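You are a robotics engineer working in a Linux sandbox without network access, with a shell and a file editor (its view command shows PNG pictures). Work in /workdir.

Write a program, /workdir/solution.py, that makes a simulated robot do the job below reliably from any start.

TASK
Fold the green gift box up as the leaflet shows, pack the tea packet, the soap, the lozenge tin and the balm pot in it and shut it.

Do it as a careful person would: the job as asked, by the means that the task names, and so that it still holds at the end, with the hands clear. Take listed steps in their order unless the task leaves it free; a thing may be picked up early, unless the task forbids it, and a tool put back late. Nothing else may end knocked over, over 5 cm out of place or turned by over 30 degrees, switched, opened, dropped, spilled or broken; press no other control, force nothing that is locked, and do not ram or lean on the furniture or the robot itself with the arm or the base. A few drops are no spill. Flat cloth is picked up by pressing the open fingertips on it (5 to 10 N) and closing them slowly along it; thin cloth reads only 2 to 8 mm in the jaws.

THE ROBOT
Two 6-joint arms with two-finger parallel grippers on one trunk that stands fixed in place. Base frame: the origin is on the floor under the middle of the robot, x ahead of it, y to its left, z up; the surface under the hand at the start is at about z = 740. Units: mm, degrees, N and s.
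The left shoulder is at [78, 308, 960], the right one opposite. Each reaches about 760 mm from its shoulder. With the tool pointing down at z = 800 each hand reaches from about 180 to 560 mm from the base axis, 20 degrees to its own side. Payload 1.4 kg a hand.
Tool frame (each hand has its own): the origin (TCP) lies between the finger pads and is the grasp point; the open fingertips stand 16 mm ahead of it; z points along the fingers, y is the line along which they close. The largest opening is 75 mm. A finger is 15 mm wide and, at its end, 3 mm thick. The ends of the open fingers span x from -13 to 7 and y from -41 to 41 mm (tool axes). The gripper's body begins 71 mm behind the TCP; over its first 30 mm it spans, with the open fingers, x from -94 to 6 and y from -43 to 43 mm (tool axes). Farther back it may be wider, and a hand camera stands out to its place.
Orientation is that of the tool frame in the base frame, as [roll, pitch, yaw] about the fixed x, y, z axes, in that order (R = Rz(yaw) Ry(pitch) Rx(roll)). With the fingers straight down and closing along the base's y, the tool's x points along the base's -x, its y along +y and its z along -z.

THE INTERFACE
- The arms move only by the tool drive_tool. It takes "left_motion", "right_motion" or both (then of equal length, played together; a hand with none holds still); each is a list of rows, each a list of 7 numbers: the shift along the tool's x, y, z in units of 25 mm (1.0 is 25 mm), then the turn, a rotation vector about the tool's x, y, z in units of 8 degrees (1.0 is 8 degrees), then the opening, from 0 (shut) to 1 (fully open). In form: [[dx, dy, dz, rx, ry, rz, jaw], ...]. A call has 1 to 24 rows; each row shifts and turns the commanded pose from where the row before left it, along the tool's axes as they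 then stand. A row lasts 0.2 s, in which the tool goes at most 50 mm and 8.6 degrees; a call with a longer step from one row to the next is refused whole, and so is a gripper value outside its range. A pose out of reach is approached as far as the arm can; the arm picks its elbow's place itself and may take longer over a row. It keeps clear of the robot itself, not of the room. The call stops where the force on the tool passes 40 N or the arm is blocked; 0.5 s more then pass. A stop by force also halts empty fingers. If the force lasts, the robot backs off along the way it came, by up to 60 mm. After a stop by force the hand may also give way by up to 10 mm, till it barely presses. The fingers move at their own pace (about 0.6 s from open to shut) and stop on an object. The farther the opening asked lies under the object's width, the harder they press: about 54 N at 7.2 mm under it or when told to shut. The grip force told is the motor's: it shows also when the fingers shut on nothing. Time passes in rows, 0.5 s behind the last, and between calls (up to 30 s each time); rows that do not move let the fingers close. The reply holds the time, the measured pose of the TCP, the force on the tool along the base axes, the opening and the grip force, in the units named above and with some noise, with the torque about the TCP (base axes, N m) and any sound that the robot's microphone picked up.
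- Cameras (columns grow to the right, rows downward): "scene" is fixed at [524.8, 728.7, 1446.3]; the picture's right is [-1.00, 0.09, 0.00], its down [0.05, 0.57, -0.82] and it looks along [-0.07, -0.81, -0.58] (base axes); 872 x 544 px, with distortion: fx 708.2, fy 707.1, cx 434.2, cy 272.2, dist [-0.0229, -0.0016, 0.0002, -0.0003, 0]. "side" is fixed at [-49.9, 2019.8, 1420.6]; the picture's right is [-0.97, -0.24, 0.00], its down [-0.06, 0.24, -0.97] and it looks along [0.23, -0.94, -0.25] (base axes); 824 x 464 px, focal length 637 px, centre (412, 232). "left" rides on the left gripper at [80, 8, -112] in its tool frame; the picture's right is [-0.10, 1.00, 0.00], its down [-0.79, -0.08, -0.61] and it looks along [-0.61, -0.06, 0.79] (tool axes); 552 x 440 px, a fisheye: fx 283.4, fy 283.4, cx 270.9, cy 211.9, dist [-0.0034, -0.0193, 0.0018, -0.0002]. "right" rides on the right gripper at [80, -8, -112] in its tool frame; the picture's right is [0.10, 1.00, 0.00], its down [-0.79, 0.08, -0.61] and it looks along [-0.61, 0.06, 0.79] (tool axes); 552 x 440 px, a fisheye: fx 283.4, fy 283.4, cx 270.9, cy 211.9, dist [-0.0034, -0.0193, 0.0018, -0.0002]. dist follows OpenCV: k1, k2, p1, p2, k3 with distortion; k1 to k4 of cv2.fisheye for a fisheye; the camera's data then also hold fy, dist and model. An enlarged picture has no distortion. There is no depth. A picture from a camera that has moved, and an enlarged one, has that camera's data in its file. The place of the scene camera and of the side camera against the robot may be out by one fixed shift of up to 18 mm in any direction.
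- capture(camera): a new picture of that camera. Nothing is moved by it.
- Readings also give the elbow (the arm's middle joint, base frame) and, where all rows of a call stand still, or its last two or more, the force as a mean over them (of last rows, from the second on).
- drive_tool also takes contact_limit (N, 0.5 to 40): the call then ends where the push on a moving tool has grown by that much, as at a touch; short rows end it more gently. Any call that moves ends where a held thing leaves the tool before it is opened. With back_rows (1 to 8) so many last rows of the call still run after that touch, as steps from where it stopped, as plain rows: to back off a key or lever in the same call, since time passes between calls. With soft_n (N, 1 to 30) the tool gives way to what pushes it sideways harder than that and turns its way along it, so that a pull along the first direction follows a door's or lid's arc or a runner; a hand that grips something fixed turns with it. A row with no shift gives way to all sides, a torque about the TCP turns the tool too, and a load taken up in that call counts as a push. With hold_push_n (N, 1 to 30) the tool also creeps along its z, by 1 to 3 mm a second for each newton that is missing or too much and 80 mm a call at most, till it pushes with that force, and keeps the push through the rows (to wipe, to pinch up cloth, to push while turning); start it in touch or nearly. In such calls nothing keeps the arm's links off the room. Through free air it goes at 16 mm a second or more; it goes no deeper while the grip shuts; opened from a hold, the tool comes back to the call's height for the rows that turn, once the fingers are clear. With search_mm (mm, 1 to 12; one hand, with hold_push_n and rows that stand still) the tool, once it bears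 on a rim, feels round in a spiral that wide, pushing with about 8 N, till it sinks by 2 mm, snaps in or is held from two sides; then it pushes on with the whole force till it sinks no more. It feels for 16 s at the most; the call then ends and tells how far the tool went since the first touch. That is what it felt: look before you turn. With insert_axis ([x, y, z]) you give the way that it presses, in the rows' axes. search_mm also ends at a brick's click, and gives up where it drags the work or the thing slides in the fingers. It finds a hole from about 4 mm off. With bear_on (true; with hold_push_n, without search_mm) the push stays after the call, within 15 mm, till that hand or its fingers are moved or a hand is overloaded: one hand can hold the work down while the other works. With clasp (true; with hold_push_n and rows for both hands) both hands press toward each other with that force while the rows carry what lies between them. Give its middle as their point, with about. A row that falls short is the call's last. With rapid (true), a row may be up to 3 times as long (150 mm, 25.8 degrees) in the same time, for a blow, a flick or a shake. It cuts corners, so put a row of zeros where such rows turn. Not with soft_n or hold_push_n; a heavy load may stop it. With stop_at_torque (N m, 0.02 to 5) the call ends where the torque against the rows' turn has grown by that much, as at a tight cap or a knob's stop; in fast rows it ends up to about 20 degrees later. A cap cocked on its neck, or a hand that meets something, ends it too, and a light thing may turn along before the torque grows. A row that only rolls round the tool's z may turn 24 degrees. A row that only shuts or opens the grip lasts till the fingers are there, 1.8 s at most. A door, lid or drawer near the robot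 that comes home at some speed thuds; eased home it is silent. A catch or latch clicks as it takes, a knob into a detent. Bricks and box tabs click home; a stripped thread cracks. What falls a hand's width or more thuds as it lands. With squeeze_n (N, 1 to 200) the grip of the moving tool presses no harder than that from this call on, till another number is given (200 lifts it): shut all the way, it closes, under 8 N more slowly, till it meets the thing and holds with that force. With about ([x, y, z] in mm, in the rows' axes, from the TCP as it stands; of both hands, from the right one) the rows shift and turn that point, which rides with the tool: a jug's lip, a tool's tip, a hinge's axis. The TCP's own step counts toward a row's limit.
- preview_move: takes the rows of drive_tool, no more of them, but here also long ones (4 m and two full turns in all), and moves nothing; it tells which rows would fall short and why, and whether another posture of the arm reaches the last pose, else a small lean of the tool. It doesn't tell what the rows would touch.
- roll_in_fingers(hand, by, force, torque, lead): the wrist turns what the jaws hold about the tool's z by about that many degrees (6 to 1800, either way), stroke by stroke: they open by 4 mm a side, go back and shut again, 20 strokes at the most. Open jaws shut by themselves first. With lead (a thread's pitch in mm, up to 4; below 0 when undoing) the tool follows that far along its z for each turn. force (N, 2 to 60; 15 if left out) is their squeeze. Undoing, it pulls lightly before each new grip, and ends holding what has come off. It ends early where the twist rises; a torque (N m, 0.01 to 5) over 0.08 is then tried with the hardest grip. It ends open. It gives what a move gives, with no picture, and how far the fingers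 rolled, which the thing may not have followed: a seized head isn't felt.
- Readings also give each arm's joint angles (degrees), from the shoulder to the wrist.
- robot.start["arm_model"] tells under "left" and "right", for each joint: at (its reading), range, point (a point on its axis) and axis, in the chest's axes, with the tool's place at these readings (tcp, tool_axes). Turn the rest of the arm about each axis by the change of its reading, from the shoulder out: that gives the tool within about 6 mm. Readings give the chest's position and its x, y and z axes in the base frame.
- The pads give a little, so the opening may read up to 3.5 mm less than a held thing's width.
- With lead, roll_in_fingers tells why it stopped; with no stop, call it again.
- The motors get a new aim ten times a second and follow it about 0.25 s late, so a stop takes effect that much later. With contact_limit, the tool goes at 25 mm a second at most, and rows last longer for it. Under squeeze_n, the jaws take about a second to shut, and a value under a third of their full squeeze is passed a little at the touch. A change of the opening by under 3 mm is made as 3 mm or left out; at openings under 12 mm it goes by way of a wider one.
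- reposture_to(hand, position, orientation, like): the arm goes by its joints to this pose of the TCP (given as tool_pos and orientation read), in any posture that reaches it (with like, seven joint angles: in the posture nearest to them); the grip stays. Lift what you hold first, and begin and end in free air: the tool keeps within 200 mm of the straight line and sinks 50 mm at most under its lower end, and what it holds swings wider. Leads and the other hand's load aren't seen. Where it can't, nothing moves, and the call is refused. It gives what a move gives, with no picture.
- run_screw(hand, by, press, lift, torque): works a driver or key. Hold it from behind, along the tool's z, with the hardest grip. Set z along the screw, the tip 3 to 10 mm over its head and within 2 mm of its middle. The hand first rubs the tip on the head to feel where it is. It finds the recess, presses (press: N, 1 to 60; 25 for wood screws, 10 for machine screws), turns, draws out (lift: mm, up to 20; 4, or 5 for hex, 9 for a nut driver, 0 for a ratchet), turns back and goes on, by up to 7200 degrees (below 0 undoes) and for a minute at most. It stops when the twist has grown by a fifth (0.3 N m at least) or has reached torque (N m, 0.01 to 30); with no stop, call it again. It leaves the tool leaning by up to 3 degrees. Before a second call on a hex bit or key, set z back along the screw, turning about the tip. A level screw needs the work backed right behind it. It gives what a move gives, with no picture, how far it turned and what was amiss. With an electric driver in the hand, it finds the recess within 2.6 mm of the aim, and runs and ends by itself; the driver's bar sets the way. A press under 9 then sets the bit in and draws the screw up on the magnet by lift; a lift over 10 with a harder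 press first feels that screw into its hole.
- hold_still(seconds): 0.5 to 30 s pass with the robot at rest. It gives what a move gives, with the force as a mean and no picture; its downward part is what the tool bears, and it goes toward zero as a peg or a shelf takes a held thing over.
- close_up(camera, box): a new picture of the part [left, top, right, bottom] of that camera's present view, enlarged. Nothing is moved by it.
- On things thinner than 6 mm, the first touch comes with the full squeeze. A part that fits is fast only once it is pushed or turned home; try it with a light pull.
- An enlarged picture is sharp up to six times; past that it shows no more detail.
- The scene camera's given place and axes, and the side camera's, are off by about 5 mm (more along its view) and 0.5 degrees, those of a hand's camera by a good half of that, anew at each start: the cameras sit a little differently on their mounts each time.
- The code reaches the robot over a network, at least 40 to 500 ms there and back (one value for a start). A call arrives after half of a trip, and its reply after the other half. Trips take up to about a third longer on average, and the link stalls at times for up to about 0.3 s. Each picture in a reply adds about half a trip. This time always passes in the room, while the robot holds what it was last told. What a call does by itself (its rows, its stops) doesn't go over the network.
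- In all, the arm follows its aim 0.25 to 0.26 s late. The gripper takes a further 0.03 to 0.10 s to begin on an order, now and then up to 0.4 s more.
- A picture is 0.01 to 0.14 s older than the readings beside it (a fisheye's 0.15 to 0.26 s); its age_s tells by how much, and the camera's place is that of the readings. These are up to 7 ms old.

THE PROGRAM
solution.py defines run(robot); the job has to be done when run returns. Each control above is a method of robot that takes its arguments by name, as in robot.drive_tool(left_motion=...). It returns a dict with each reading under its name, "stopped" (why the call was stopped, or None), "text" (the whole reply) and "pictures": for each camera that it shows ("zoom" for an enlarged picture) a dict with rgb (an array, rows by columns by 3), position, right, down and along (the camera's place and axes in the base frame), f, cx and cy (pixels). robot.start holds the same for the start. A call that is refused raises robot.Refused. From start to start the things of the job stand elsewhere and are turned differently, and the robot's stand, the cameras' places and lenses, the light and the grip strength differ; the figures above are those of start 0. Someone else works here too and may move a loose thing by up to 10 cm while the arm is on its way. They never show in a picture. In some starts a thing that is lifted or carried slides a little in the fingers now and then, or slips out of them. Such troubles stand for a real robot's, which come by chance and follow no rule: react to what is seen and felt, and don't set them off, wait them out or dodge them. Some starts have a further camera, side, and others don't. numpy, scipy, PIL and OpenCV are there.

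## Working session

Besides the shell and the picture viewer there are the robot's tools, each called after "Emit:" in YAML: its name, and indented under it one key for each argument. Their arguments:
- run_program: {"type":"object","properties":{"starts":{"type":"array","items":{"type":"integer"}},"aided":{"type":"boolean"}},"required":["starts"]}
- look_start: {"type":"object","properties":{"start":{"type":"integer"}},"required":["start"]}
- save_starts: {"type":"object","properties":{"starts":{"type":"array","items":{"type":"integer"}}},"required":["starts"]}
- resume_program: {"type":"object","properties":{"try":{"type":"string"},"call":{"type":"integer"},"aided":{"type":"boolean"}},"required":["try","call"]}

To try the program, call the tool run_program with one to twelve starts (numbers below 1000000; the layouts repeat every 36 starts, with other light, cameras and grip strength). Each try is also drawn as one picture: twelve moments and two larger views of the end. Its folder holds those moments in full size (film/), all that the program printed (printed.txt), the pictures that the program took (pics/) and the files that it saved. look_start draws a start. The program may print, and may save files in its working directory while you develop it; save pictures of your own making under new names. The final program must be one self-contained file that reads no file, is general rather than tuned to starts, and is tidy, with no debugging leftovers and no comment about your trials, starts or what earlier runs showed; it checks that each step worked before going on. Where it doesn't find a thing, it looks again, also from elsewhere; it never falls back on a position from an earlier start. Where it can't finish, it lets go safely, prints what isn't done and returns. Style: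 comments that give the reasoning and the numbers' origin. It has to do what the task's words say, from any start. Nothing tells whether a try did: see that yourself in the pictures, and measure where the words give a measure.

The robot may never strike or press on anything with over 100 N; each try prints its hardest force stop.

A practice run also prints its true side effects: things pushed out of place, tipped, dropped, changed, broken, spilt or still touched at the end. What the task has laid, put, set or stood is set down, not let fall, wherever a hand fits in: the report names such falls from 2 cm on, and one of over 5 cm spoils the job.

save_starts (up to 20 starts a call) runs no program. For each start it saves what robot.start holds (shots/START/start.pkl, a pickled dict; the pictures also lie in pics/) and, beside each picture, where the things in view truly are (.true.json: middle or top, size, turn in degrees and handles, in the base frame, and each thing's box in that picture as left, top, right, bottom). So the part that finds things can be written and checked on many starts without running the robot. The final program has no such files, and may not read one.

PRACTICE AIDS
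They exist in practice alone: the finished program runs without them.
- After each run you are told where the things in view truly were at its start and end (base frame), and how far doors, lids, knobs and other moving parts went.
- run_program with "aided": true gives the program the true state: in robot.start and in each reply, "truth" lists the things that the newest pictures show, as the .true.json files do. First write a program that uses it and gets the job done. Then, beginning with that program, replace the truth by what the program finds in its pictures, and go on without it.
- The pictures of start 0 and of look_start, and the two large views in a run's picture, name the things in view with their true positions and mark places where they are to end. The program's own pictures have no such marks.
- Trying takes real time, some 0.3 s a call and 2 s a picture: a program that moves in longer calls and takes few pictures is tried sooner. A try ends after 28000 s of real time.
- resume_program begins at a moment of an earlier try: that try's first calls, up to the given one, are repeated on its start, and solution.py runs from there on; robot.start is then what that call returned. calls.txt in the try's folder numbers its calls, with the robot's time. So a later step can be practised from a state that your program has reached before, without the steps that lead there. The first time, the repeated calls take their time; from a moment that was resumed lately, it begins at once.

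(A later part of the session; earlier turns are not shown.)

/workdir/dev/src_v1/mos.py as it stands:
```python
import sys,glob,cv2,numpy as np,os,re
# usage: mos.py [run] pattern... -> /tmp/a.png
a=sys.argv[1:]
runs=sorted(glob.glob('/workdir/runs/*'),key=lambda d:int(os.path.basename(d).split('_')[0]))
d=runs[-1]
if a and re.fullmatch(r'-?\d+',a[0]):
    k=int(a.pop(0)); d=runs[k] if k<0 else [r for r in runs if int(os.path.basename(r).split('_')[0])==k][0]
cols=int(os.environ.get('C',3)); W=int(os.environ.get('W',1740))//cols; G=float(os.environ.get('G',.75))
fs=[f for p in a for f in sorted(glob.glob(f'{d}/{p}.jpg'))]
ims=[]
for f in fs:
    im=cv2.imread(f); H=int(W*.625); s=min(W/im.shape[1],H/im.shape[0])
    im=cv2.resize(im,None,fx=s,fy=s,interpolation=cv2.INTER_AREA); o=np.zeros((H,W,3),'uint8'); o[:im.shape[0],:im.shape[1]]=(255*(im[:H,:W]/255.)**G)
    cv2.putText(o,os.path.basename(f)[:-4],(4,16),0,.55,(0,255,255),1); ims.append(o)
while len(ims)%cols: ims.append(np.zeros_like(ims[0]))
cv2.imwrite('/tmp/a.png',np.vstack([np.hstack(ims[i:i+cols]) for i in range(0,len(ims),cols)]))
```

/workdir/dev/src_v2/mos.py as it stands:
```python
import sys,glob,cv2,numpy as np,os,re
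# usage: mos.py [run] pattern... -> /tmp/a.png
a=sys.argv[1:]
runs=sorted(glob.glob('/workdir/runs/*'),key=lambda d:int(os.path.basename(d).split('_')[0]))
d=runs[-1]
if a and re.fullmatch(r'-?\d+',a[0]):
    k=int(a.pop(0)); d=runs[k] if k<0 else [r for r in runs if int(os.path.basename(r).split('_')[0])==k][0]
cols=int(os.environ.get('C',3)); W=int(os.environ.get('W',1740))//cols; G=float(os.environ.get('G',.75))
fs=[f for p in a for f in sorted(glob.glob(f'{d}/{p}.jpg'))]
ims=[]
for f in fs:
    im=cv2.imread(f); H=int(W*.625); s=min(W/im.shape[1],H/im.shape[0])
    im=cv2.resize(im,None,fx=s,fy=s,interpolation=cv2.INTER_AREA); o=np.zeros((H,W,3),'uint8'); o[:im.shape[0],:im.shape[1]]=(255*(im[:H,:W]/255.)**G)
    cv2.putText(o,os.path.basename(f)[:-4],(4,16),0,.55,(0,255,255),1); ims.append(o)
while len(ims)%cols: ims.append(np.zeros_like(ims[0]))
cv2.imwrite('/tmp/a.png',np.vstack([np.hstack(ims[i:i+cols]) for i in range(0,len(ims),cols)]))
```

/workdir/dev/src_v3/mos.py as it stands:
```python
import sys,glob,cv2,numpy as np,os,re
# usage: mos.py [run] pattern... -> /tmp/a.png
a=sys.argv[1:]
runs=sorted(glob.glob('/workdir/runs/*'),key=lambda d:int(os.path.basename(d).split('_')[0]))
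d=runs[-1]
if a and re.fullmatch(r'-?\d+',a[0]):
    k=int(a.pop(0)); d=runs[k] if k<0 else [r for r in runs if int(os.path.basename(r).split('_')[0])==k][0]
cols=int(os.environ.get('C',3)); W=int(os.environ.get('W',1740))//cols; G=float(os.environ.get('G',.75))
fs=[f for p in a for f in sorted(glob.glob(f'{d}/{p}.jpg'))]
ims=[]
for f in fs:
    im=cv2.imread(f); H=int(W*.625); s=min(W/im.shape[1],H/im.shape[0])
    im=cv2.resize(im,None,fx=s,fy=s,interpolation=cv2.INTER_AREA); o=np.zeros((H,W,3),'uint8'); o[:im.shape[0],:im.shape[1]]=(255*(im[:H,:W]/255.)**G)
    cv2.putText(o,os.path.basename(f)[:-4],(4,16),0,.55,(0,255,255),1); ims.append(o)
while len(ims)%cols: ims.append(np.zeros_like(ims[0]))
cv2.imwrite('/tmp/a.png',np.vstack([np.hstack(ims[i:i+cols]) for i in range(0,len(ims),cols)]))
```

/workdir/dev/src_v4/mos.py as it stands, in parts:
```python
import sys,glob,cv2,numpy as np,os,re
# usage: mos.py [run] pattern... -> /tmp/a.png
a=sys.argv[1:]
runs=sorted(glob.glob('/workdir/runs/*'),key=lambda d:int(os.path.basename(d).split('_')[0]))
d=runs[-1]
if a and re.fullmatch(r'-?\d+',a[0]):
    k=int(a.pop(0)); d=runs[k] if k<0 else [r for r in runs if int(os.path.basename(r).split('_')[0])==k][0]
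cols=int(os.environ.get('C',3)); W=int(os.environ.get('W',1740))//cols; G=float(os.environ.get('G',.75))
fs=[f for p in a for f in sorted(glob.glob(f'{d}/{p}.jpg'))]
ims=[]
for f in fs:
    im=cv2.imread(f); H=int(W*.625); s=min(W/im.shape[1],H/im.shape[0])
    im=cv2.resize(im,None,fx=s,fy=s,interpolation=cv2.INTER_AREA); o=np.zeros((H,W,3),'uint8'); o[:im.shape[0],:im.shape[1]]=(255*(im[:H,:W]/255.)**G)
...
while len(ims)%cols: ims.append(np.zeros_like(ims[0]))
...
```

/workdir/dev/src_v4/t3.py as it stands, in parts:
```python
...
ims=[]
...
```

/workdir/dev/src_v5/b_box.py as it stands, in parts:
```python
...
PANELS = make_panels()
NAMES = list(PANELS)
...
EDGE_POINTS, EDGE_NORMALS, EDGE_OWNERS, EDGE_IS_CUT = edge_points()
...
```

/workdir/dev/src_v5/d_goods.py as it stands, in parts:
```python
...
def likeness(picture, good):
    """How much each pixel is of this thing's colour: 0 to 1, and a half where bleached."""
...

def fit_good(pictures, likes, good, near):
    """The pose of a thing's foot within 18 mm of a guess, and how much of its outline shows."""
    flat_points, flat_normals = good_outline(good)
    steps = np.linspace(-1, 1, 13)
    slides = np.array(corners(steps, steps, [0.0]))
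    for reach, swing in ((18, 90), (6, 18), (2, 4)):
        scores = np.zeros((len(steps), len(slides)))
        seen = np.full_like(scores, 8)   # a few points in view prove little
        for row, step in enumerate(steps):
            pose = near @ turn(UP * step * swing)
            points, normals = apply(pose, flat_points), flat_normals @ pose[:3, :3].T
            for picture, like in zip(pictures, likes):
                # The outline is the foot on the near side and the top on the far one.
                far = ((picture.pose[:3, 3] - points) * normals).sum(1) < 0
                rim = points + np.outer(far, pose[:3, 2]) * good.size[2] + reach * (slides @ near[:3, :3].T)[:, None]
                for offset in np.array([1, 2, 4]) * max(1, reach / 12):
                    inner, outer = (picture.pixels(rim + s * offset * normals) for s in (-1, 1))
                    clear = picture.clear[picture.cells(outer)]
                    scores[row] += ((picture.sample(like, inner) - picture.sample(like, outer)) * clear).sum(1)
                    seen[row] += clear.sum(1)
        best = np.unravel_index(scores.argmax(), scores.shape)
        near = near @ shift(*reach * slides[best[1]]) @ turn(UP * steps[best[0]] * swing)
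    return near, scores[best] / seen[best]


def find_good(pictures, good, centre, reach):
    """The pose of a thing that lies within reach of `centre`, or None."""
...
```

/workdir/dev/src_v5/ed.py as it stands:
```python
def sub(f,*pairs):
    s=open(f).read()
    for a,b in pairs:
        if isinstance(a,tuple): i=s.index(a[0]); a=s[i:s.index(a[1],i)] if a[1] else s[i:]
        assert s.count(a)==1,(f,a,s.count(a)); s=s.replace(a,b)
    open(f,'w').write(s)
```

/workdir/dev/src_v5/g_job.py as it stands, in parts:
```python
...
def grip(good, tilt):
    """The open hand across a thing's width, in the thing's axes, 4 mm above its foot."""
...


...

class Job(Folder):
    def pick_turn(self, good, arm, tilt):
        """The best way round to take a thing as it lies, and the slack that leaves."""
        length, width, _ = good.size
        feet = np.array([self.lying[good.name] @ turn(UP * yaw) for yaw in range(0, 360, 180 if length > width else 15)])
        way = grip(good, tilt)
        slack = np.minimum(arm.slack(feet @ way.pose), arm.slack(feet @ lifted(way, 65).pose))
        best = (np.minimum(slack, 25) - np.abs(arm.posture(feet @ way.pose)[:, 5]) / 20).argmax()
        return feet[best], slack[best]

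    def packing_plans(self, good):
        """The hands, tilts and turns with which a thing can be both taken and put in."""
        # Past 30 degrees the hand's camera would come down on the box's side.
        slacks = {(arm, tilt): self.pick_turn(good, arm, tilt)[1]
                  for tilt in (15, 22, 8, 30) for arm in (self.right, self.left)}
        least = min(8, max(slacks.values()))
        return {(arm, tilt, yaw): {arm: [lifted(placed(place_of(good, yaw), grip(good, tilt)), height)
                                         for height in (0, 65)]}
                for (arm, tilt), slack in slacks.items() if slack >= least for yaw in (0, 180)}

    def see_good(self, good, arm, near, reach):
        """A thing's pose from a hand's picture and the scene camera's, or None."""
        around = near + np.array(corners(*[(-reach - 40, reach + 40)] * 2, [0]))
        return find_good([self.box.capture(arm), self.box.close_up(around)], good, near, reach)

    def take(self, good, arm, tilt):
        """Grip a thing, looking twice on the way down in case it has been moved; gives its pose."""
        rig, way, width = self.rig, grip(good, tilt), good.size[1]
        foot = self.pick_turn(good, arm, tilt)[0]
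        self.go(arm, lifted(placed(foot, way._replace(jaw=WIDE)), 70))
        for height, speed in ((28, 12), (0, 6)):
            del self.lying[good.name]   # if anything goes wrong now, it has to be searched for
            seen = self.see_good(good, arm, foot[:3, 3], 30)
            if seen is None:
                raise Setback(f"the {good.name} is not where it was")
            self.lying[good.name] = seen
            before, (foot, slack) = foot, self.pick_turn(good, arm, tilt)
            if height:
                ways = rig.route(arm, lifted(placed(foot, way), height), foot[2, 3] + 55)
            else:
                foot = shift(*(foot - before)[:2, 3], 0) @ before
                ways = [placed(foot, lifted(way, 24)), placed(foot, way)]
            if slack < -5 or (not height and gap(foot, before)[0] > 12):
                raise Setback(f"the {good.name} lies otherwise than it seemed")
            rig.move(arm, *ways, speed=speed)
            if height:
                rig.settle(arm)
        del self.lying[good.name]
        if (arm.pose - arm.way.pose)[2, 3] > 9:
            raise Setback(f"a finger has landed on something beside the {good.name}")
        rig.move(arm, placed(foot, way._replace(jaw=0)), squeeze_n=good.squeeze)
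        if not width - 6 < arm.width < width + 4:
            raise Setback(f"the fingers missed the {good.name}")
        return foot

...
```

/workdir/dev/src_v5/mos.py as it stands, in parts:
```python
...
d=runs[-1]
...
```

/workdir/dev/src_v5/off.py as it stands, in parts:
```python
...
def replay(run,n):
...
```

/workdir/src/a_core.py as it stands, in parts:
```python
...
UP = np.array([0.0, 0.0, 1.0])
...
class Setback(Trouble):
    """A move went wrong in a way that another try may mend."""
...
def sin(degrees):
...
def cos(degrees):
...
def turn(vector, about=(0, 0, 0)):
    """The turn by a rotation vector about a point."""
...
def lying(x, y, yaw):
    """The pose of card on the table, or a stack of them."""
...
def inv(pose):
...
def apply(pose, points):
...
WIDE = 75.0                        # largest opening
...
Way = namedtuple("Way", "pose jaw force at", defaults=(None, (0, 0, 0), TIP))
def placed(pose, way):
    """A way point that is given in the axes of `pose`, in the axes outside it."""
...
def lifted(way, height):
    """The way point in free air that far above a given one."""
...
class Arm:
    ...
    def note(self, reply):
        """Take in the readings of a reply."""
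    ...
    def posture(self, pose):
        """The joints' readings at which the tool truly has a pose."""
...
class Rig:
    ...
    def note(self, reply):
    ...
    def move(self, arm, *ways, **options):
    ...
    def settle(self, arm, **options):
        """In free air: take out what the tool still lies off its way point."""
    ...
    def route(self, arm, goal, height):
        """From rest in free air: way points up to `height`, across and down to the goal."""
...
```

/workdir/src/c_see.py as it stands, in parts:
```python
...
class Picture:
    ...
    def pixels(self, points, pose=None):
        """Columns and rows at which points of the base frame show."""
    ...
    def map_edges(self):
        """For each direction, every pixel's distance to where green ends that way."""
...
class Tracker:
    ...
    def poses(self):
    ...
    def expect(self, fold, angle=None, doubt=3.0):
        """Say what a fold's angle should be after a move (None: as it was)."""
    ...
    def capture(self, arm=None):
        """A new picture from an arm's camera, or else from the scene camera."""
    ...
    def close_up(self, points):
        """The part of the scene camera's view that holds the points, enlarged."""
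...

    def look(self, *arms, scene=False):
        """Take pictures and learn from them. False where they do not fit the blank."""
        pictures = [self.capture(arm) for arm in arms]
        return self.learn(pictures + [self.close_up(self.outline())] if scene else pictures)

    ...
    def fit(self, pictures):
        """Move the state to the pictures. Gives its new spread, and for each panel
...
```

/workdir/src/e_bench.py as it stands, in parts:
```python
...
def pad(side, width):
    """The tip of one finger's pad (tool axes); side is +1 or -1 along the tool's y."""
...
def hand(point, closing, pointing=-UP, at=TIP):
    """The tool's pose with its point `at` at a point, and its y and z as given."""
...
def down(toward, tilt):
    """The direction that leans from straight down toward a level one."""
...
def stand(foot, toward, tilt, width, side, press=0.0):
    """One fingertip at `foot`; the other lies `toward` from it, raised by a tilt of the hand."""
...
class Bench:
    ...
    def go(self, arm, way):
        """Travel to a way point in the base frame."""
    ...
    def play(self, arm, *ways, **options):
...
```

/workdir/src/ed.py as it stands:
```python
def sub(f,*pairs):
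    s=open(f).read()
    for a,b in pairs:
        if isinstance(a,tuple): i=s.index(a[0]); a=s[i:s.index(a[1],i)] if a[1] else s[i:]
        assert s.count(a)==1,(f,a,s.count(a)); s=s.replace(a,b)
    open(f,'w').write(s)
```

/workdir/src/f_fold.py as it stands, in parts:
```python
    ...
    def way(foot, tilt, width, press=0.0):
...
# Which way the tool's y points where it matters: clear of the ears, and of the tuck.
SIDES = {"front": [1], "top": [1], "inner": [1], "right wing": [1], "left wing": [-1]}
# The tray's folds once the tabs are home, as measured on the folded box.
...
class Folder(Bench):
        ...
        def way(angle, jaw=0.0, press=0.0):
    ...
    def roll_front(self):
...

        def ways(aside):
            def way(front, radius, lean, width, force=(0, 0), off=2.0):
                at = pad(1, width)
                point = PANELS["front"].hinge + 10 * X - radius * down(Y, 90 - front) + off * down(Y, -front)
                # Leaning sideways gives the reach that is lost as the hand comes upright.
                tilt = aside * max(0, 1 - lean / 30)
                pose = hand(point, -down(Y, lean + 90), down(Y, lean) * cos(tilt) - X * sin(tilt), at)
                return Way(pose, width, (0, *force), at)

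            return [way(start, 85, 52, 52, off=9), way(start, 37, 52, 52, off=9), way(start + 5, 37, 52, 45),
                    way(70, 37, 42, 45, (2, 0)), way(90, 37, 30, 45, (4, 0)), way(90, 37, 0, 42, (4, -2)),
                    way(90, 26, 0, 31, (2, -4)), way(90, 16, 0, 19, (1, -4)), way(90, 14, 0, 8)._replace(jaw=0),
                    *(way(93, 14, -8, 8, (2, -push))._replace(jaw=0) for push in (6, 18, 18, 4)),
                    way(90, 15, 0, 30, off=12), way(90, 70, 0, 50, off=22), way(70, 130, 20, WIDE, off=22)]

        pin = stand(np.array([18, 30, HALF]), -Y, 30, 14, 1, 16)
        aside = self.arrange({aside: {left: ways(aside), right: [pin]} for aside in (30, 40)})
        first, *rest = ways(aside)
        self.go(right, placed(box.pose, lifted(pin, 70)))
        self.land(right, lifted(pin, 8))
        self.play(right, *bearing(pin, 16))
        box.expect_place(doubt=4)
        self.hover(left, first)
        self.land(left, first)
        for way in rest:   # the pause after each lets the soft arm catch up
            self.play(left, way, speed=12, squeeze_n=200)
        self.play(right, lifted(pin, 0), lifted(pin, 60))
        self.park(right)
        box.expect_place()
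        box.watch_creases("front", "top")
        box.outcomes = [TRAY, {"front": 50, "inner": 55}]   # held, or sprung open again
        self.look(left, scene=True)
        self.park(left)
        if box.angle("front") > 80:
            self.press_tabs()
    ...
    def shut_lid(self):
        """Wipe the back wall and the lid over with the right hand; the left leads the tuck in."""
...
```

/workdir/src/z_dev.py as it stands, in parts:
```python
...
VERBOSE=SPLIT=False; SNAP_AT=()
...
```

Emit:
resume_program:
  try: "065_start49"
  call: 326
  aided: true

```text
start 49: the program ran to its end; ended at 743 s after 110 calls; force stops 0; side effects: gift box is still touched; gift box front is still touched; picture: runs/067_start49/film.png
truly, at the start (base frame, mm): green gift box middle [381.0, -260.0, 741.0], turned -171.0 degrees; tea packet middle [403.0, -10.0, 758.0], turned -91.0 degrees; green gift box inside top [381.0, -261.0, 742.0], turned -171.0 degrees; soap middle [409.0, 86.0, 758.0], turned -91.0 degrees; lozenge tin middle [493.0, 81.0, 757.0], turned -91.0 degrees; balm pot middle [487.0, -15.0, 757.0], turned -93.0 degrees; green gift box front wall middle [365.0, -161.0, 741.0], turned to -0.0 degrees (shut 90.0, open 0.0); green gift box right front ear middle [256.0, -177.0, 741.0], turned to -0.0 degrees (shut 90.0, open 0.0); green gift box wall top middle [361.0, -134.0, 741.0], turned to -0.0 degrees (shut 90.0, open 0.0); green gift box right side middle [272.0, -277.0, 741.0], turned to -0.0 degrees (shut 90.0, open 0.0); green gift box inner wall middle [356.0, -108.0, 741.0], turned to -0.0 degrees (shut 90.0, open 0.0); goods board middle [448.0, 36.0, 744.0], turned -93.0 degrees; green gift box back wall middle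 [397.0, -358.0, 741.0], turned to -0.0 degrees (shut 90.0, open 0.0); green gift box left front ear middle [474.0, -141.0, 741.0], turned to -0.0 degrees (shut 90.0, open 0.0); green gift box left side middle [490.0, -242.0, 741.0], turned to 0.0 degrees (shut 90.0, open 0.0); green gift box right back ear middle [288.0, -375.0, 741.0], turned to 0.0 degrees (shut 90.0, open 0.0)
truly, at the end (base frame, mm): green gift box middle [355.0, -246.0, 741.0], turned 175.0 degrees; tea packet middle [403.0, -10.0, 758.0], turned -91.0 degrees; green gift box inside top [355.0, -248.0, 742.0], turned 175.0 degrees; soap middle [409.0, 86.0, 758.0], turned -91.0 degrees; lozenge tin middle [493.0, 81.0, 757.0], turned -91.0 degrees; balm pot middle [487.0, -15.0, 757.0], turned -93.0 degrees; green gift box inner wall middle [361.0, -177.0, 767.0], turned to 103.6 degrees (shut 90.0, open 0.0); green gift box front wall middle [361.0, -171.0, 766.0], turned to 89.6 degrees (shut 90.0, open 0.0); green gift box right front ear middle [304.0, -169.0, 766.0], turned to 89.6 degrees (shut 90.0, open 0.0); green gift box wall top middle [361.0, -174.0, 791.0], turned to 75.4 degrees (shut 90.0, open 0.0); green gift box right back ear middle [289.0, -312.0, 766.0], turned to 94.1 degrees (shut 90.0, open 0.0); green gift box back wall middle [346.0, -346.0, 741.0], turned to 0.0 degrees (shut 90.0, open 0.0); green gift box right side middle [268.0, -239.0, 766.0], turned to 89.0 degrees (shut 90.0, open 0.0); green gift box left front ear middle [418.0, -179.0, 765.0], turned to 89.6 degrees (shut 90.0, open 0.0); green gift box left back ear middle [408.0, -323.0, 765.0], turned to 92.6 degrees (shut 90.0, open 0.0); green gift box left side middle [441.0, -254.0, 766.0], turned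 to 90.4 degrees (shut 90.0, open 0.0)
truly, parts that move: green gift box front wall turns from 90 (shut) to 0 (open) degrees: -0 at the start, -0 to 90.6 on the way, 89.6 at the end; green gift box right front ear turns from 90 (shut) to 0 (open) degrees: -0 at the start, -0 to 103.7 on the way, 89.6 at the end; green gift box wall top turns from 90 (shut) to 0 (open) degrees: -0 at the start, -0 to 83 on the way, 75.4 at the end; green gift box right side turns from 90 (shut) to 0 (open) degrees: -0 at the start, -0 to 89 on the way, 89 at the end; green gift box inner wall turns from 90 (shut) to 0 (open) degrees: -0 at the start, -0 to 108.9 on the way, 103.6 at the end; green gift box back wall turns from 90 (shut) to 0 (open) degrees: -0 at the start, -0 to 2.2 on the way, 0 at the end; green gift box left front ear turns from 90 (shut) to 0 (open) degrees: -0 at the start, -0 to 92.5 on the way, 89.6 at the end; green gift box left side turns from 90 (shut) to 0 (open) degrees: 0 at the start, 0 to 90.9 on the way, 90.4 at the end
```

```bash
cd /workdir/src; cat > l2 <<'E'
#!/bin/sh
A=1 ./lg "$@" | cut -d'#' -f1 | sed -E 's/ (rs|ls|rfe|lfe|rbe|lbe):[0-9]+//g; s/ e[0-9]+ \|/|/'
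E
chmod +x l2; ./l2
```

```text
== 067_start49
335  look l  109/133 352 -237 175  ERR 
348 r4 w42.6 L1 l[6,-74,41] lag[4,-4,-4] F[5,-16,1] w43/2| 354 -241 175 fro:90 top:46 inn:62
350 r5 w31.2 L0 l[8,-77,27] lag[2,-1,-1] F[-4,7,1] w31/1| 354 -241 175 fro:88 top:64 inn:75
352 r6 w17.9 L0 l[9,-78,11] lag[1,0,5] F[-2,3,2] w18/1| 354 -241 175 top:77 inn:90 TAB -58.3 2.05
355 sq8 lean0 w11.1 L0 l[7,-78,13] lag[3,2,3] F[-2,3,0] w11/9| 354 -241 175 fro:90 top:72 inn:103 TAB -65.0 1.14
357    push w10.8 L0 l[15,-81,-3] lag[-5,4,19] F[-2,2,15] w11/7| 354 -241 175 inn:105 TAB -66.9 1.08
359    open w21.4 L0 l[10,-79,17] lag[0,2,-1] F[-1,-2,0] w21/0| 354 -241 175  TAB -67.1 1.07
0 HELD
362 sq8 lean-8 w10.5 L-7 l[5,-81,20] lag[5,0,-4] F[-0,3,1] w10/7| 354 -241 175 inn:109 TAB -70.1 0.88
363  NOTE heard: click, click
364    push w8.8 L-5 l[17,-80,-2] lag[-7,-1,18] F[1,-3,20] w9/24| 354 -241 175 top:83 inn:98 TAB -70.1 -0.32
366    open w21.6 L-7 l[5,-79,19] lag[5,2,-3] F[-5,12,-1] w22/0| 354 -243 174  TAB -68.9 -0.16
0 HELD
369 sq8 lean-16 w14.4 L-11 l[2,-83,20] lag[8,-3,-4] F[-2,3,-0] w14/9| 354 -243 174  TAB -70.1 -0.30
371    push w15.2 L-10 l[10,-83,1] lag[0,-2,15] F[0,-2,19] w15/10| 354 -243 174  TAB -70.1 -0.32
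373    open w22.2 L-13 l[7,-84,15] lag[3,7,1] F[-0,1,-1] w22/0| 355 -243 174  TAB -68.9 -0.17
0 HELD
376 sq16 lean0 w7.8 L0 l[6,-77,19] lag[4,1,-3] F[0,-2,-0] w8/15| 355 -243 174  TAB -70.1 -0.21
378    push w7.8 L0 l[12,-79,12] lag[-2,3,4] F[0,0,20] w8/16| 355 -243 174  TAB -70.1 -0.20
380    open w21.8 L-0 l[7,-81,19] lag[3,3,-3] F[-0,-0,-1] w22/0| 355 -243 174  TAB -68.8 -0.15
0 HELD
383 sq16 lean-8 w9.6 L-6 l[4,-79,20] lag[6,-2,-4] F[-1,3,-0] w10/21| 355 -243 174  TAB -70.1 -0.26
385    push w9.4 L-6 l[11,-81,12] lag[-1,-0,4] F[0,1,22] w9/20| 355 -243 174  TAB -70.1 -0.26
387    open w22.4 L-7 l[9,-79,16] lag[1,2,-0] F[-1,0,0] w22/0| 355 -243 174  TAB -68.9 -0.12
0 HELD
390 sq16 lean-16 w14.3 L-11 l[4,-83,19] lag[6,-2,-3] F[2,-7,1] w14/13| 355 -243 174  TAB -70.1 -0.24
392    push w13.7 L-10 l[11,-81,11] lag[-1,-4,5] F[3,-8,22] w14/15| 355 -243 174  TAB -70.1 -0.24
394    open w22.2 L-13 l[4,-82,21] lag[6,5,-5] F[1,-4,0] w22/0| 355 -243 174  TAB -68.9 -0.19
0 HELD
397 sq30 lean0 w7.4 L-0 l[6,-77,17] lag[4,0,-1] F[-2,5,0] w7/32| 355 -243 174  TAB -70.1 -0.17
399    push w7.4 L-0 l[13,-80,9] lag[-3,3,7] F[-0,1,19] w7/32| 355 -243 174  TAB -70.1 -0.17
401    open w22.4 L0 l[9,-81,19] lag[1,3,-3] F[1,-3,-0] w22/0| 355 -243 174  TAB -68.9 -0.12
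0 HELD
404 sq30 lean-8 w9.4 L-6 l[6,-79,19] lag[4,-2,-3] F[1,-1,1] w9/30| 355 -243 174  TAB -70.1 -0.24
406    push w9.2 L-6 l[11,-79,12] lag[-1,-2,4] F[2,-3,23] w9/29| 355 -243 174  TAB -70.1 -0.24
408    open w22.4 L-7 l[6,-79,16] lag[4,2,0] F[2,-4,0] w22/0| 355 -243 174  TAB -68.8 -0.10
0 HELD
411 sq30 lean-16 w13.8 L-11 l[4,-82,19] lag[6,-4,-3] F[1,-3,0] w14/26| 355 -243 174  TAB -70.1 -0.24
413    push w13.3 L-10 l[10,-80,12] lag[0,-5,4] F[1,-4,22] w13/28| 355 -243 174  TAB -70.1 -0.23
415    open w21.7 L-13 l[5,-83,19] lag[5,6,-3] F[-2,3,-0] w22/0| 355 -243 174  TAB -68.9 -0.11
0 HELD
418 sq200 lean0 w7.3 L-0 l[5,-76,20] lag[5,-0,-4] F[-2,4,1] w7/50| 355 -243 174  TAB -70.1 -0.15
420    push w7.3 L-0 l[12,-80,12] lag[-2,3,4] F[-0,1,21] w7/50| 355 -243 174  TAB -70.1 -0.13
422    open w22.4 L0 l[9,-79,19] lag[1,1,-3] F[2,-3,0] w22/0| 355 -243 174  TAB -68.9 -0.09
0 HELD
425 sq200 lean-8 w8.7 L-6 l[7,-77,22] lag[3,-4,-6] F[1,-2,1] w9/50| 355 -243 174 top:77 inn:104 TAB -70.1 0.32
427    push w8.7 L-6 l[12,-78,14] lag[-2,-3,2] F[3,-6,22] w9/50| 355 -243 174  TAB -70.1 0.30
429    open w21.7 L-7 l[8,-78,16] lag[2,1,-0] F[2,-3,-0] w22/0| 355 -245 174 top:75 TAB -68.9 0.59
0 HELD
432 sq200 lean-16 w11.7 L-11 l[5,-77,25] lag[5,-8,-9] F[1,0,2] w12/50| 355 -245 174 tilt2 top:74 inn:107 bac:2 TAB -70.1 0.63
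434    push w12.0 L-10 l[11,-78,12] lag[-1,-7,4] F[2,-4,24] w12/50| 355 -246 175 bac:0 TAB -70.1 0.57
436    open w22.4 L-12 l[10,-82,14] lag[0,4,2] F[1,-3,-0] w22/0| 355 -246 175 top:75 inn:104 TAB -68.9 0.57
0 HELD
end 436 742.6 real 262
```

```bash
cd /workdir/src; python3 - <<'E'
from ed import sub
sub('f_fold.py',(("        def ways(aside):\n            def way(front","        pin = stand("),'''        def way(aside, front, radius, lean, width, force=(0, 0), off=2.0):
            at = pad(1, width)
            point = PANELS["front"].hinge + 10 * X - radius * down(Y, 90 - front) + off * down(Y, -front)
            # Leaning sideways gives the reach that is lost as the hand comes upright.
            tilt = aside * np.clip(1 - lean / 30, 0, 1)
            pose = hand(point, -down(Y, lean + 90), down(Y, lean) * cos(tilt) - X * sin(tilt), at)
            return Way(pose, width, (0, *force), at)

        rolling = [(start, 85, 52, 52, (0, 0), 9), (start, 37, 52, 52, (0, 0), 9), (start + 5, 37, 52, 45),
                   (70, 37, 42, 45, (2, 0)), (90, 37, 30, 45, (4, 0)), (90, 37, 0, 42, (4, -2)),
                   (90, 26, 0, 31, (2, -4)), (90, 18, 0, 19, (1, -2))]
        leaving = [(90, 16, 0, 30, (0, 0), 12), (90, 70, 0, 50, (0, 0), 22), (70, 130, 20, WIDE, (0, 0), 22)]
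'''),
("{left: ways(aside), right: [pin]} for aside in (30, 40)})","{left: [way(aside, *key) for key in rolling + leaving], right: [pin]}\n                              for aside in (30, 40)})"),
("first, *rest = ways(aside)","first, *rest = (way(aside, *key) for key in rolling)"),
(("        for way in rest:   # the pause","        self.play(right, lifted(pin, 0)"),'''        for step in rest:   # the pause after each lets the soft arm catch up
            self.play(left, step, speed=12, squeeze_n=200)
        # Light strokes down the inner wall draw the tabs over the base and into their
        # slots. A hard squeeze would flatten the wall's top and lift them out.
        clicks = self.rig.clicks
        for lean, squeeze in ((0, 8), (-8, 8), (-8, 8), (-12, 10), (-8, 12), (-12, 16), (-8, 8)):
            if self.rig.clicks < clicks + 2:
                loose = way(aside, 90, 18, lean, 20, off=5 - lean / 2)
                shut = way(aside, 90, 18, lean, 8 - lean / 2, off=1 - lean / 2)._replace(jaw=0)
                self.play(left, loose, speed=12)
                self.play(left, shut, shut, shut, squeeze_n=squeeze)
                self.play(left, *[shut._replace(force=-22 * UP)] * 2)
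                self.play(left, shut._replace(jaw=20, force=-16 * UP), loose._replace(force=-10 * UP), loose)
'''))
E
W=1300 python3 t3.py 065_start41 664 673; cp /tmp/a.png /tmp/b.png; ./l2 065.47 540 701 | grep -v 'look [lr]  *[0-9]' | cut -c1-150;  ls ../runs/065_start47/film | head -20
```

```text
664 False (0, 0) 0.5 [ 371.1 -177.9 -178.8] [ 375.7 -170.7  181.1] fro:88 top:84 inn:96 bac:90 lid:90(95) tuc:90(85) rs:88 rfe:90 rbe:87 rw:90(100) ls:90 lfe:90 lbe:87 lw:90(96)
673 False (0, 0) 0.8 [ 371.1 -177.9 -178.8] [ 376.3 -171.3  181.1] fro:88 top:84 inn:96 bac:90(88) lid:90(95) tuc:90(85) rs:88 rfe:90 rbe:87(90) rw:90(100) ls:90 lfe:90 lbe:87(90) lw:90

== 065_start47
540  look rs  355/481 429 -192 180  
551  look rs  313/423 419 -166 170  
540 carry 417,-167,169 | 418 -170 169
554  look tea packet 30 [0.45, 0.26, 0.28, 0.45, 0.54, 0.12] [ 2.6 10.4] 0
558  look tea packet 30 [0.55, 0.49, 0.15, 0.55, 0.3, 0.35] [-1.1  6.3] 0
572  look tea packet 30 [0.56, 0.52, 0.31] [-2.   1.9] 1
540 pack tea packet | 418 -169 169
575  look soap 30 [0.32, 0.24, 0.28, 0.29, 0.41, 0.1] [ 2. 13.] 0
579  look soap 30 [0.58, 0.54, 0.43, 0.41, 0.54, 0.16] [-3.   3.3] -1
594  look soap 30 [0.56, 0.62, 0.33] [2.6 4.5] 3
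572 pack soap | 418 -169 169
598  look lozenge tin 30 [0.55, 0.46, 0.32] [0.3 6.1] 3
601  look lozenge tin 30 [0.48, 0.43, 0.37] [-0.7  5.1] 9 ERR
613  look lozenge tin 30 [0.42, 0.37, 0.25, 0.41, 0.2, 0.33] [-3.4  6.8] -1
594 pack lozenge tin | 418 -169 169
617  look balm pot 30 [0.58, 0.74, 0.31] [ 6.9 11.6] 0
623  look balm pot 30 [0.61, 0.68, 0.34] [ 8.5 11.3] 0
638  look balm pot 30 [0.56, 0.51, 0.34] [-1.5  1.4] 0
613 pack balm pot | 418 -169 169
641  look balm pot 30 [0.53, 0.64, 0.34] [2.2 5.4] 0
644  look balm pot 30 [0.57, 0.75, 0.36] [3.2 5.1] 0
659  look balm pot 30 [0.57, 0.58, 0.33] [4.1 2.7] -0
638 pack balm pot | 418 -169 169
670  look rs  313/445 375 -167 179  
659 carry 372,-165,179 | 375 -171 179
687  NOTE stopped in row 6 (left hand): the held thing left the tool; the commanded pose is now the measured one
699  look ls FAILED 0/0 375 -167 179  ERR rbe:-8 rw:-11 lbe:-10 PLACE [ 379.  -110.8  174.8] 
701  look ls  267/484 379 -106 175  
659 shut_lid | 379 -111 175
701 carry 379,-166,185 | 380 -170 185 bac:47 lid:29 tuc:56
701 shut_lid !! the box had to be searched for
TROUBLE the box is lost from sight
end 817 1381.6 real 2292
00_0s.png
01_45s.png
02_86s.png
03_143s.png
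04_205s.png
05_328s.png
06_454s.png
07_668s.png
08_784s.png
09_968s.png
10_1130s.png
11_1382s.png
```

View /tmp/b.png

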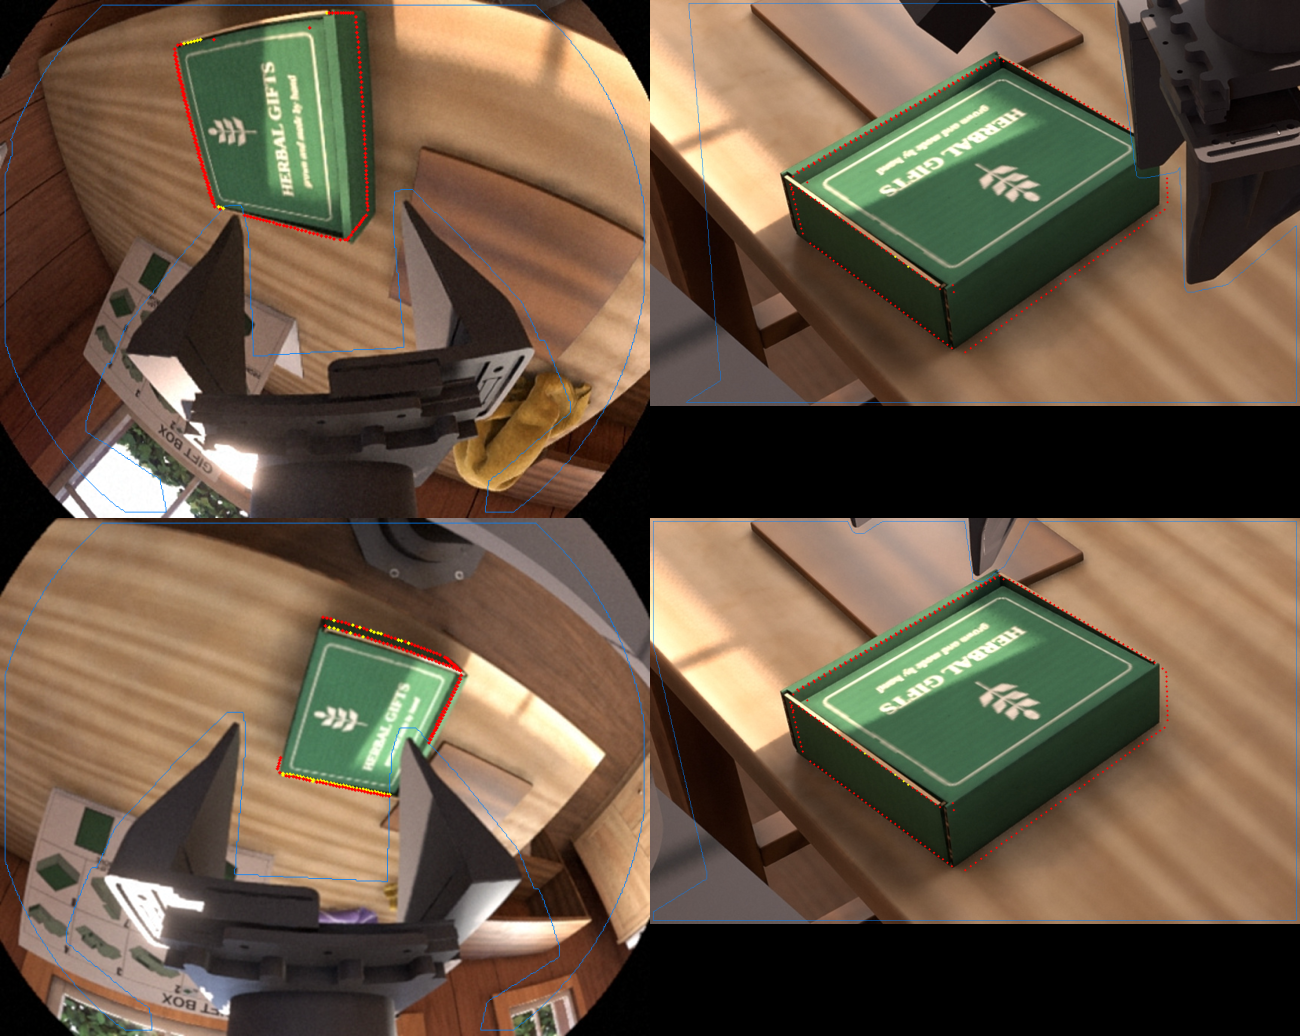

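```bash
cd /workdir/src && cat > t12.py <<'E'
from off import *
for run,n in (('065.41',664),('065.41',673),('060.0',690)):
    j,ps,t=replay(run,n); b=j.box
    for f,v in {'back':87.7,'lid':94.8,'tuck':85,'right wing':100,'left wing':100}.items(): b.expect(f,v,2)
    for p in ps: p.map_edges()
    _,s,f=b.fit(ps); print(b.state[:3],f.sum(),s.sum(),*[f'{n[:9]}:{int(k)}/{m}' for n,k,m in zip(NAMES,f,s) if m])
E
python3 t12.py; python3 - <<'E'
from ed import sub
sub('f_fold.py',("        self.play(right, lifted(pin, 0)","        self.play(left, *(way(aside, *key) for key in leaving), speed=15, squeeze_n=200)\n        self.play(right, lifted(pin, 0)"))
sub('c_see.py',("    def look(self, *arms, scene=False):\n",'''    def mask_walls(self, picture, point):
        """Mark in a picture the panels whose planes part the camera from a point."""
        for k, pose in enumerate(self.poses()):
            if np.prod(apply(inv(pose), [picture.pose[:3, 3], point])[:, 2]) < 0:
                at = picture.pixels(apply(pose, EDGE_POINTS[EDGE_OWNERS == k]))
                cv2.fillPoly(picture.clear, [np.int32(at)], 0)
        return picture

    def look(self, *arms, scene=False):
'''))
sub('g_job.py',('''        return find_good([self.box.capture(arm), self.box.close_up(around)], good, near, reach)
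''','''        pictures = self.box.capture(arm), self.box.close_up(around)
        return find_good([self.box.mask_walls(picture, near + 10 * UP) for picture in pictures], good, near, reach)
'''),
(('        rig, way, width = self.rig, grip','        if (arm.pose - arm.way.pose)[2, 3] > 9'),'''        rig, way, width = self.rig, grip(good, tilt), good.size[1]
        # If anything goes wrong from here on, the thing has to be searched for.
        foot, _ = pick_turn(good, self.lying.pop(good.name), arm, tilt)
        self.go(arm, lifted(placed(foot, way._replace(jaw=WIDE)), 70))
        seen = self.see_good(good, arm, foot[:3, 3], 30)
        if seen is None:
            raise Setback(f"the {good.name} is not where it was")
        foot, slack = pick_turn(good, seen, arm, tilt)
        if slack < -10:
            raise Setback(f"the {good.name} lies out of this hand's reach")
        rig.move(arm, *rig.route(arm, lifted(placed(foot, way._replace(jaw=WIDE)), 30), foot[2, 3] + 55), speed=15)
        rig.settle(arm)
        # The hand's own picture alone, since only that shares the hand's errors.
        picture = self.box.mask_walls(self.box.capture(arm), foot[:3, 3] + 10 * UP)
        foot, share = fit_good([picture], [likeness(picture, good)], good, foot, 24 * (good.size[0] > width))
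        if share < 0.25:
            raise Setback(f"the {good.name} is not between the fingers")
        rig.move(arm, placed(foot, lifted(way, 24)), speed=12)
        rig.settle(arm)
        rig.move(arm, placed(foot, way), speed=6)
'''),
(('class Job(Folder):\n    def pick_turn','    def packing_plans'),'''def pick_turn(good, pose, arm, tilt):
    """The best way round to take a thing that lies at a pose, and the slack that leaves."""
    length, width, _ = good.size
    feet = np.array([pose @ turn(UP * yaw) for yaw in range(0, 360, 180 if length > width else 15)])
    way = grip(good, tilt)
    slack = np.minimum(arm.slack(feet @ way.pose), arm.slack(feet @ lifted(way, 65).pose))
    best = (np.minimum(slack, 25) - np.abs(arm.posture(feet @ way.pose)[:, 5]) / 20).argmax()
    return feet[best], slack[best]


class Job(Folder):
'''),("self.pick_turn(good, arm, tilt)[1]","pick_turn(good, self.lying[good.name], arm, tilt)[1]"))
sub('d_goods.py',("def fit_good(pictures, likes, good, near):","def fit_good(pictures, likes, good, near, most=90):"),
("within 18 mm of a guess, and how","within 18 mm and `most` degrees of a guess, and how"),
("((18, 90), (6, 18), (2, 4))","((18, most), (6, most / 4), (2, most / 16))"))
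E
cat > e1.py <<'E'
def script(j):
    global TRUTH,VERBOSE,SNAP_AT
    TRUTH=VERBOSE=True; SNAP_AT=[f'shut_{k}' for k in range(30,70)]
    mb=j.rig.move_both
    def both(p,*a,**k):
        mb(p,*a,**k)
        if len(p)>1: note('both',True,(j.right,j.left))
    j.rig.move_both=both
    j.shut_lid()
E
./mk e1.py 065.47 659
```

```text
[ 370.8 -170.5 -178.8] 207.0 439 front:93/121 top:10/42 back:54/102 lid:41/43 right sid:0/72 left side:9/59
[ 369.7 -171.5 -178.9] 193.0 501 front:22/85 top:59/60 back:15/62 lid:41/44 right sid:4/152 right bac:16/23 left side:35/69 left back:1/6
resume 065_start47 659Traceback (most recent call last):
  File "/workdir/src/t12.py", line 3, in <module>
    j,ps,t=replay(run,n); b=j.box
           ~~~~~~^^^^^^^
  File "/workdir/src/off.py", line 19, in replay
    d=pickle.load(open(glob.glob(f'/workdir/runs/{run.replace(".","_start")}/'+(f'k{int(n):04d}' if str(n).isdigit() else f'g{int(n[:-1]):04d}{n[-1]}')+'.pk')[0],'rb'))
                       ~~~~~~~~~~~~~~~~~~~~~~~~~~~~~~~~~~~~~~~~~~~~~~~~~~~~~~~~~~~~~~~~~~~~~~~~~~~~~~~~~~~~~~~~~~~~~~~~~~~~~~~~~~~~~~~~~~~~~~~~~~~~~~~~~~~~~~~^^^
IndexError: list index out of range
```

Emit:
resume_program:
  try: "065_start47"
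  call: 659
  aided: true

```text
start 47: the program ran to its end; ended at 1172 s after 62 calls; force stops 1, the hardest at 40 N; side effects: none; picture: runs/068_start47/film.png
truly, at the start (base frame, mm): green gift box middle [470.0, -257.0, 741.0], turned 141.0 degrees; tea packet middle [402.0, 0.0, 758.0], turned -92.0 degrees; green gift box inside top [469.0, -258.0, 742.0], turned 141.0 degrees; soap middle [409.0, 95.0, 758.0], turned -92.0 degrees; lozenge tin middle [492.0, 89.0, 757.0], turned -92.0 degrees; balm pot middle [485.0, -7.0, 757.0], turned -94.0 degrees; green gift box right back ear middle [322.0, -264.0, 741.0], turned to 0.0 degrees (shut 90.0, open 0.0); green gift box right side middle [385.0, -187.0, 741.0], turned to 0.0 degrees (shut 90.0, open 0.0); green gift box right lid wing middle [267.0, -347.0, 741.0], turned to 0.0 degrees (shut 90.0, open 0.0); green gift box back wall middle [407.0, -334.0, 741.0], turned to -0.0 degrees (shut 90.0, open 0.0); green gift box lid middle [347.0, -408.0, 741.0], turned to 0.0 degrees (shut 90.0, open 0.0); green gift box right front ear middle [449.0, -108.0, 741.0], turned to -0.0 degrees (shut 90.0, open 0.0); green gift box front wall middle [534.0, -179.0, 741.0], turned to -0.0 degrees (shut 90.0, open 0.0); green gift box lid flap middle [289.0, -479.0, 741.0], turned to 0.0 degrees (shut 90.0, open 0.0); green gift box left back ear middle [493.0, -404.0, 741.0], turned to 0.0 degrees (shut 90.0, open 0.0); green gift box wall top middle [551.0, -158.0, 741.0], turned to -0.0 degrees (shut 90.0, open 0.0)
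truly, at the end (base frame, mm): green gift box middle [373.0, -164.0, 741.0], turned 179.0 degrees; tea packet middle [333.0, -193.0, 752.0], turned 178.0 degrees; green gift box inside top [373.0, -166.0, 742.0], turned 179.0 degrees; soap middle [415.0, -136.0, 752.0], turned 178.0 degrees; lozenge tin middle [343.0, -139.0, 751.0], turned -2.0 degrees; balm pot middle [409.0, -199.0, 752.0], turned -148.0 degrees; green gift box wall top middle [374.0, -91.0, 790.0], turned to 85.2 degrees (shut 90.0, open 0.0); green gift box front wall middle [375.0, -88.0, 766.0], turned to 89.4 degrees (shut 90.0, open 0.0); green gift box inner wall middle [374.0, -94.0, 766.0], turned to 93.9 degrees (shut 90.0, open 0.0); green gift box lid flap middle [374.0, -98.0, 763.0], turned to 84.9 degrees (shut 90.0, open 0.0); green gift box left front ear middle [432.0, -92.0, 766.0], turned to 89.6 degrees (shut 90.0, open 0.0); green gift box right front ear middle [317.0, -90.0, 765.0], turned to 89.6 degrees (shut 90.0, open 0.0); green gift box lid middle [373.0, -170.0, 787.0], turned to 94.8 degrees (shut 90.0, open 0.0); green gift box left lid wing middle [452.0, -169.0, 768.0], turned to 100.2 degrees (shut 90.0, open 0.0); green gift box right lid wing middle [294.0, -166.0, 768.0], turned to 101.1 degrees (shut 90.0, open 0.0); green gift box left side middle [460.0, -166.0, 766.0], turned to 89.6 degrees (shut 90.0, open 0.0)
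truly, parts that move: green gift box right back ear turns from 90 (shut) to 0 (open) degrees: 0 at the start, -17.9 to 161.5 on the way, 89.6 at the end; green gift box right side turns from 90 (shut) to 0 (open) degrees: 0 at the start, 0 to 143.9 on the way, 89.9 at the end; green gift box right lid wing turns from 90 (shut) to 0 (open) degrees: 0 at the start, 0 to 172 on the way, 101.1 at the end; green gift box back wall turns from 90 (shut) to 0 (open) degrees: -0 at the start, -0.4 to 90.5 on the way, 87.7 at the end; green gift box lid turns from 90 (shut) to 0 (open) degrees: 0 at the start, -1.1 to 94.8 on the way, 94.8 at the end; green gift box right front ear turns from 90 (shut) to 0 (open) degrees: -0 at the start, -18 to 160.5 on the way, 89.6 at the end; green gift box front wall turns from 90 (shut) to 0 (open) degrees: -0 at the start, -0.1 to 91.6 on the way, 89.4 at the end; green gift box lid flap turns from 90 (shut) to 0 (open) degrees: 0 at the start, 0 to 116.3 on the way, 84.9 at the end
```

```bash
cd /workdir/src; ./l2;  C=6 W=1700 python3 mos.py 's*'
```

```text
== 068_start47
661  look r  114/125 420 -165 170  
666 land3 r[88,-2,26] lag[-1,2,2] F[2,4,2] w48/0| 418 -169 169 fro:89 top:84 inn:95 bac:30
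671 carry7 r[86,0,28] lag[-0,-0,-0] F[0,2,0] w2/18| 420 -169 169
674 carry10 r[84,1,122] lag[2,-1,-4] F[2,1,-3] w75/0| 374 -171 179 rw:101
676  look rs  310/441 374 -167 180  
659 carry 372,-165,179 | 374 -171 179
681 land3 r[-1,231,68] lag[1,2,-3] F[-3,6,-2] w51/0| 374 -171 179 tuc:53 lw:100
683  look l  109/189 374 -167 180  
685 shut_34 l[4,-87,53] lag[-4,-3,-3] F[-5,2,-1] w57/0| 374 -171 179
690 land3 l[-3,-81,27] lag[3,1,-2] F[6,-3,3] w2/0| 374 -171 179
694 shut_37 r[-1,215,97] lag[1,0,-2] F[-2,2,-1] w75/0| 374 -172 179
696 shut_37 r[2,91,145] lag[-2,0,-3] F[-2,3,-1] w75/0| 374 -172 179 bac:81 lid:7
698 shut_37 r[1,50,108] lag[-1,-0,-0] F[-2,4,1] w75/0| 374 -171 179 bac:90 lid:24
700 shut_37 r[1,28,89] lag[-1,-0,-1] F[-0,3,5] w75/0| 374 -171 179 lid:52
702 shut_37 r[1,21,75] lag[-1,-1,1] F[-1,1,0] w72/0| 374 -171 179 lid:67
704 shut_38 l[3,-116,71] lag[-3,1,1] F[8,-7,-0] w2/0| 374 -171 179
707 both r[2,18,76] lag[-2,1,-2] F[1,2,3] w72/0 e138 l[1,-58,58] lag[-1,-2,3] F[9,-11,-2] w2/0| 374 -170 179 tuc:116
709 both r[2,14,65] lag[-2,0,-6] F[3,5,7] w69/0 e138 l[1,-65,51] lag[-1,3,5] F[-1,-3,-1] w1/0| 374 -169 179 lid:77 tuc:109
711 both r[1,10,60] lag[-1,4,-4] F[1,1,4] w69/0 e138 l[2,-95,59] lag[-2,-0,1] F[3,-4,-0] w2/0| 375 -163 179 bac:87 lid:86 tuc:92
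713 shut_46 r[7,12,48] lag[-7,1,2] F[-1,2,9] w66/1| 373 -164 179 bac:89 lid:93 tuc:87
716 shut_49 r[1,25,150] lag[-1,-2,-1] F[-4,-1,-0] w66/0| 373 -164 179 bac:88 lid:95 tuc:85
718 shut_50 l[1,-109,131] lag[-1,-1,-1] F[3,-3,-1] w75/0| 373 -164 179
721  look ls  259/469 373 -161 179  ERR tuc:5 rw:-11 lw:-10 
659 shut_lid | 373 -164 179
end 721 1171.2 real 153
```

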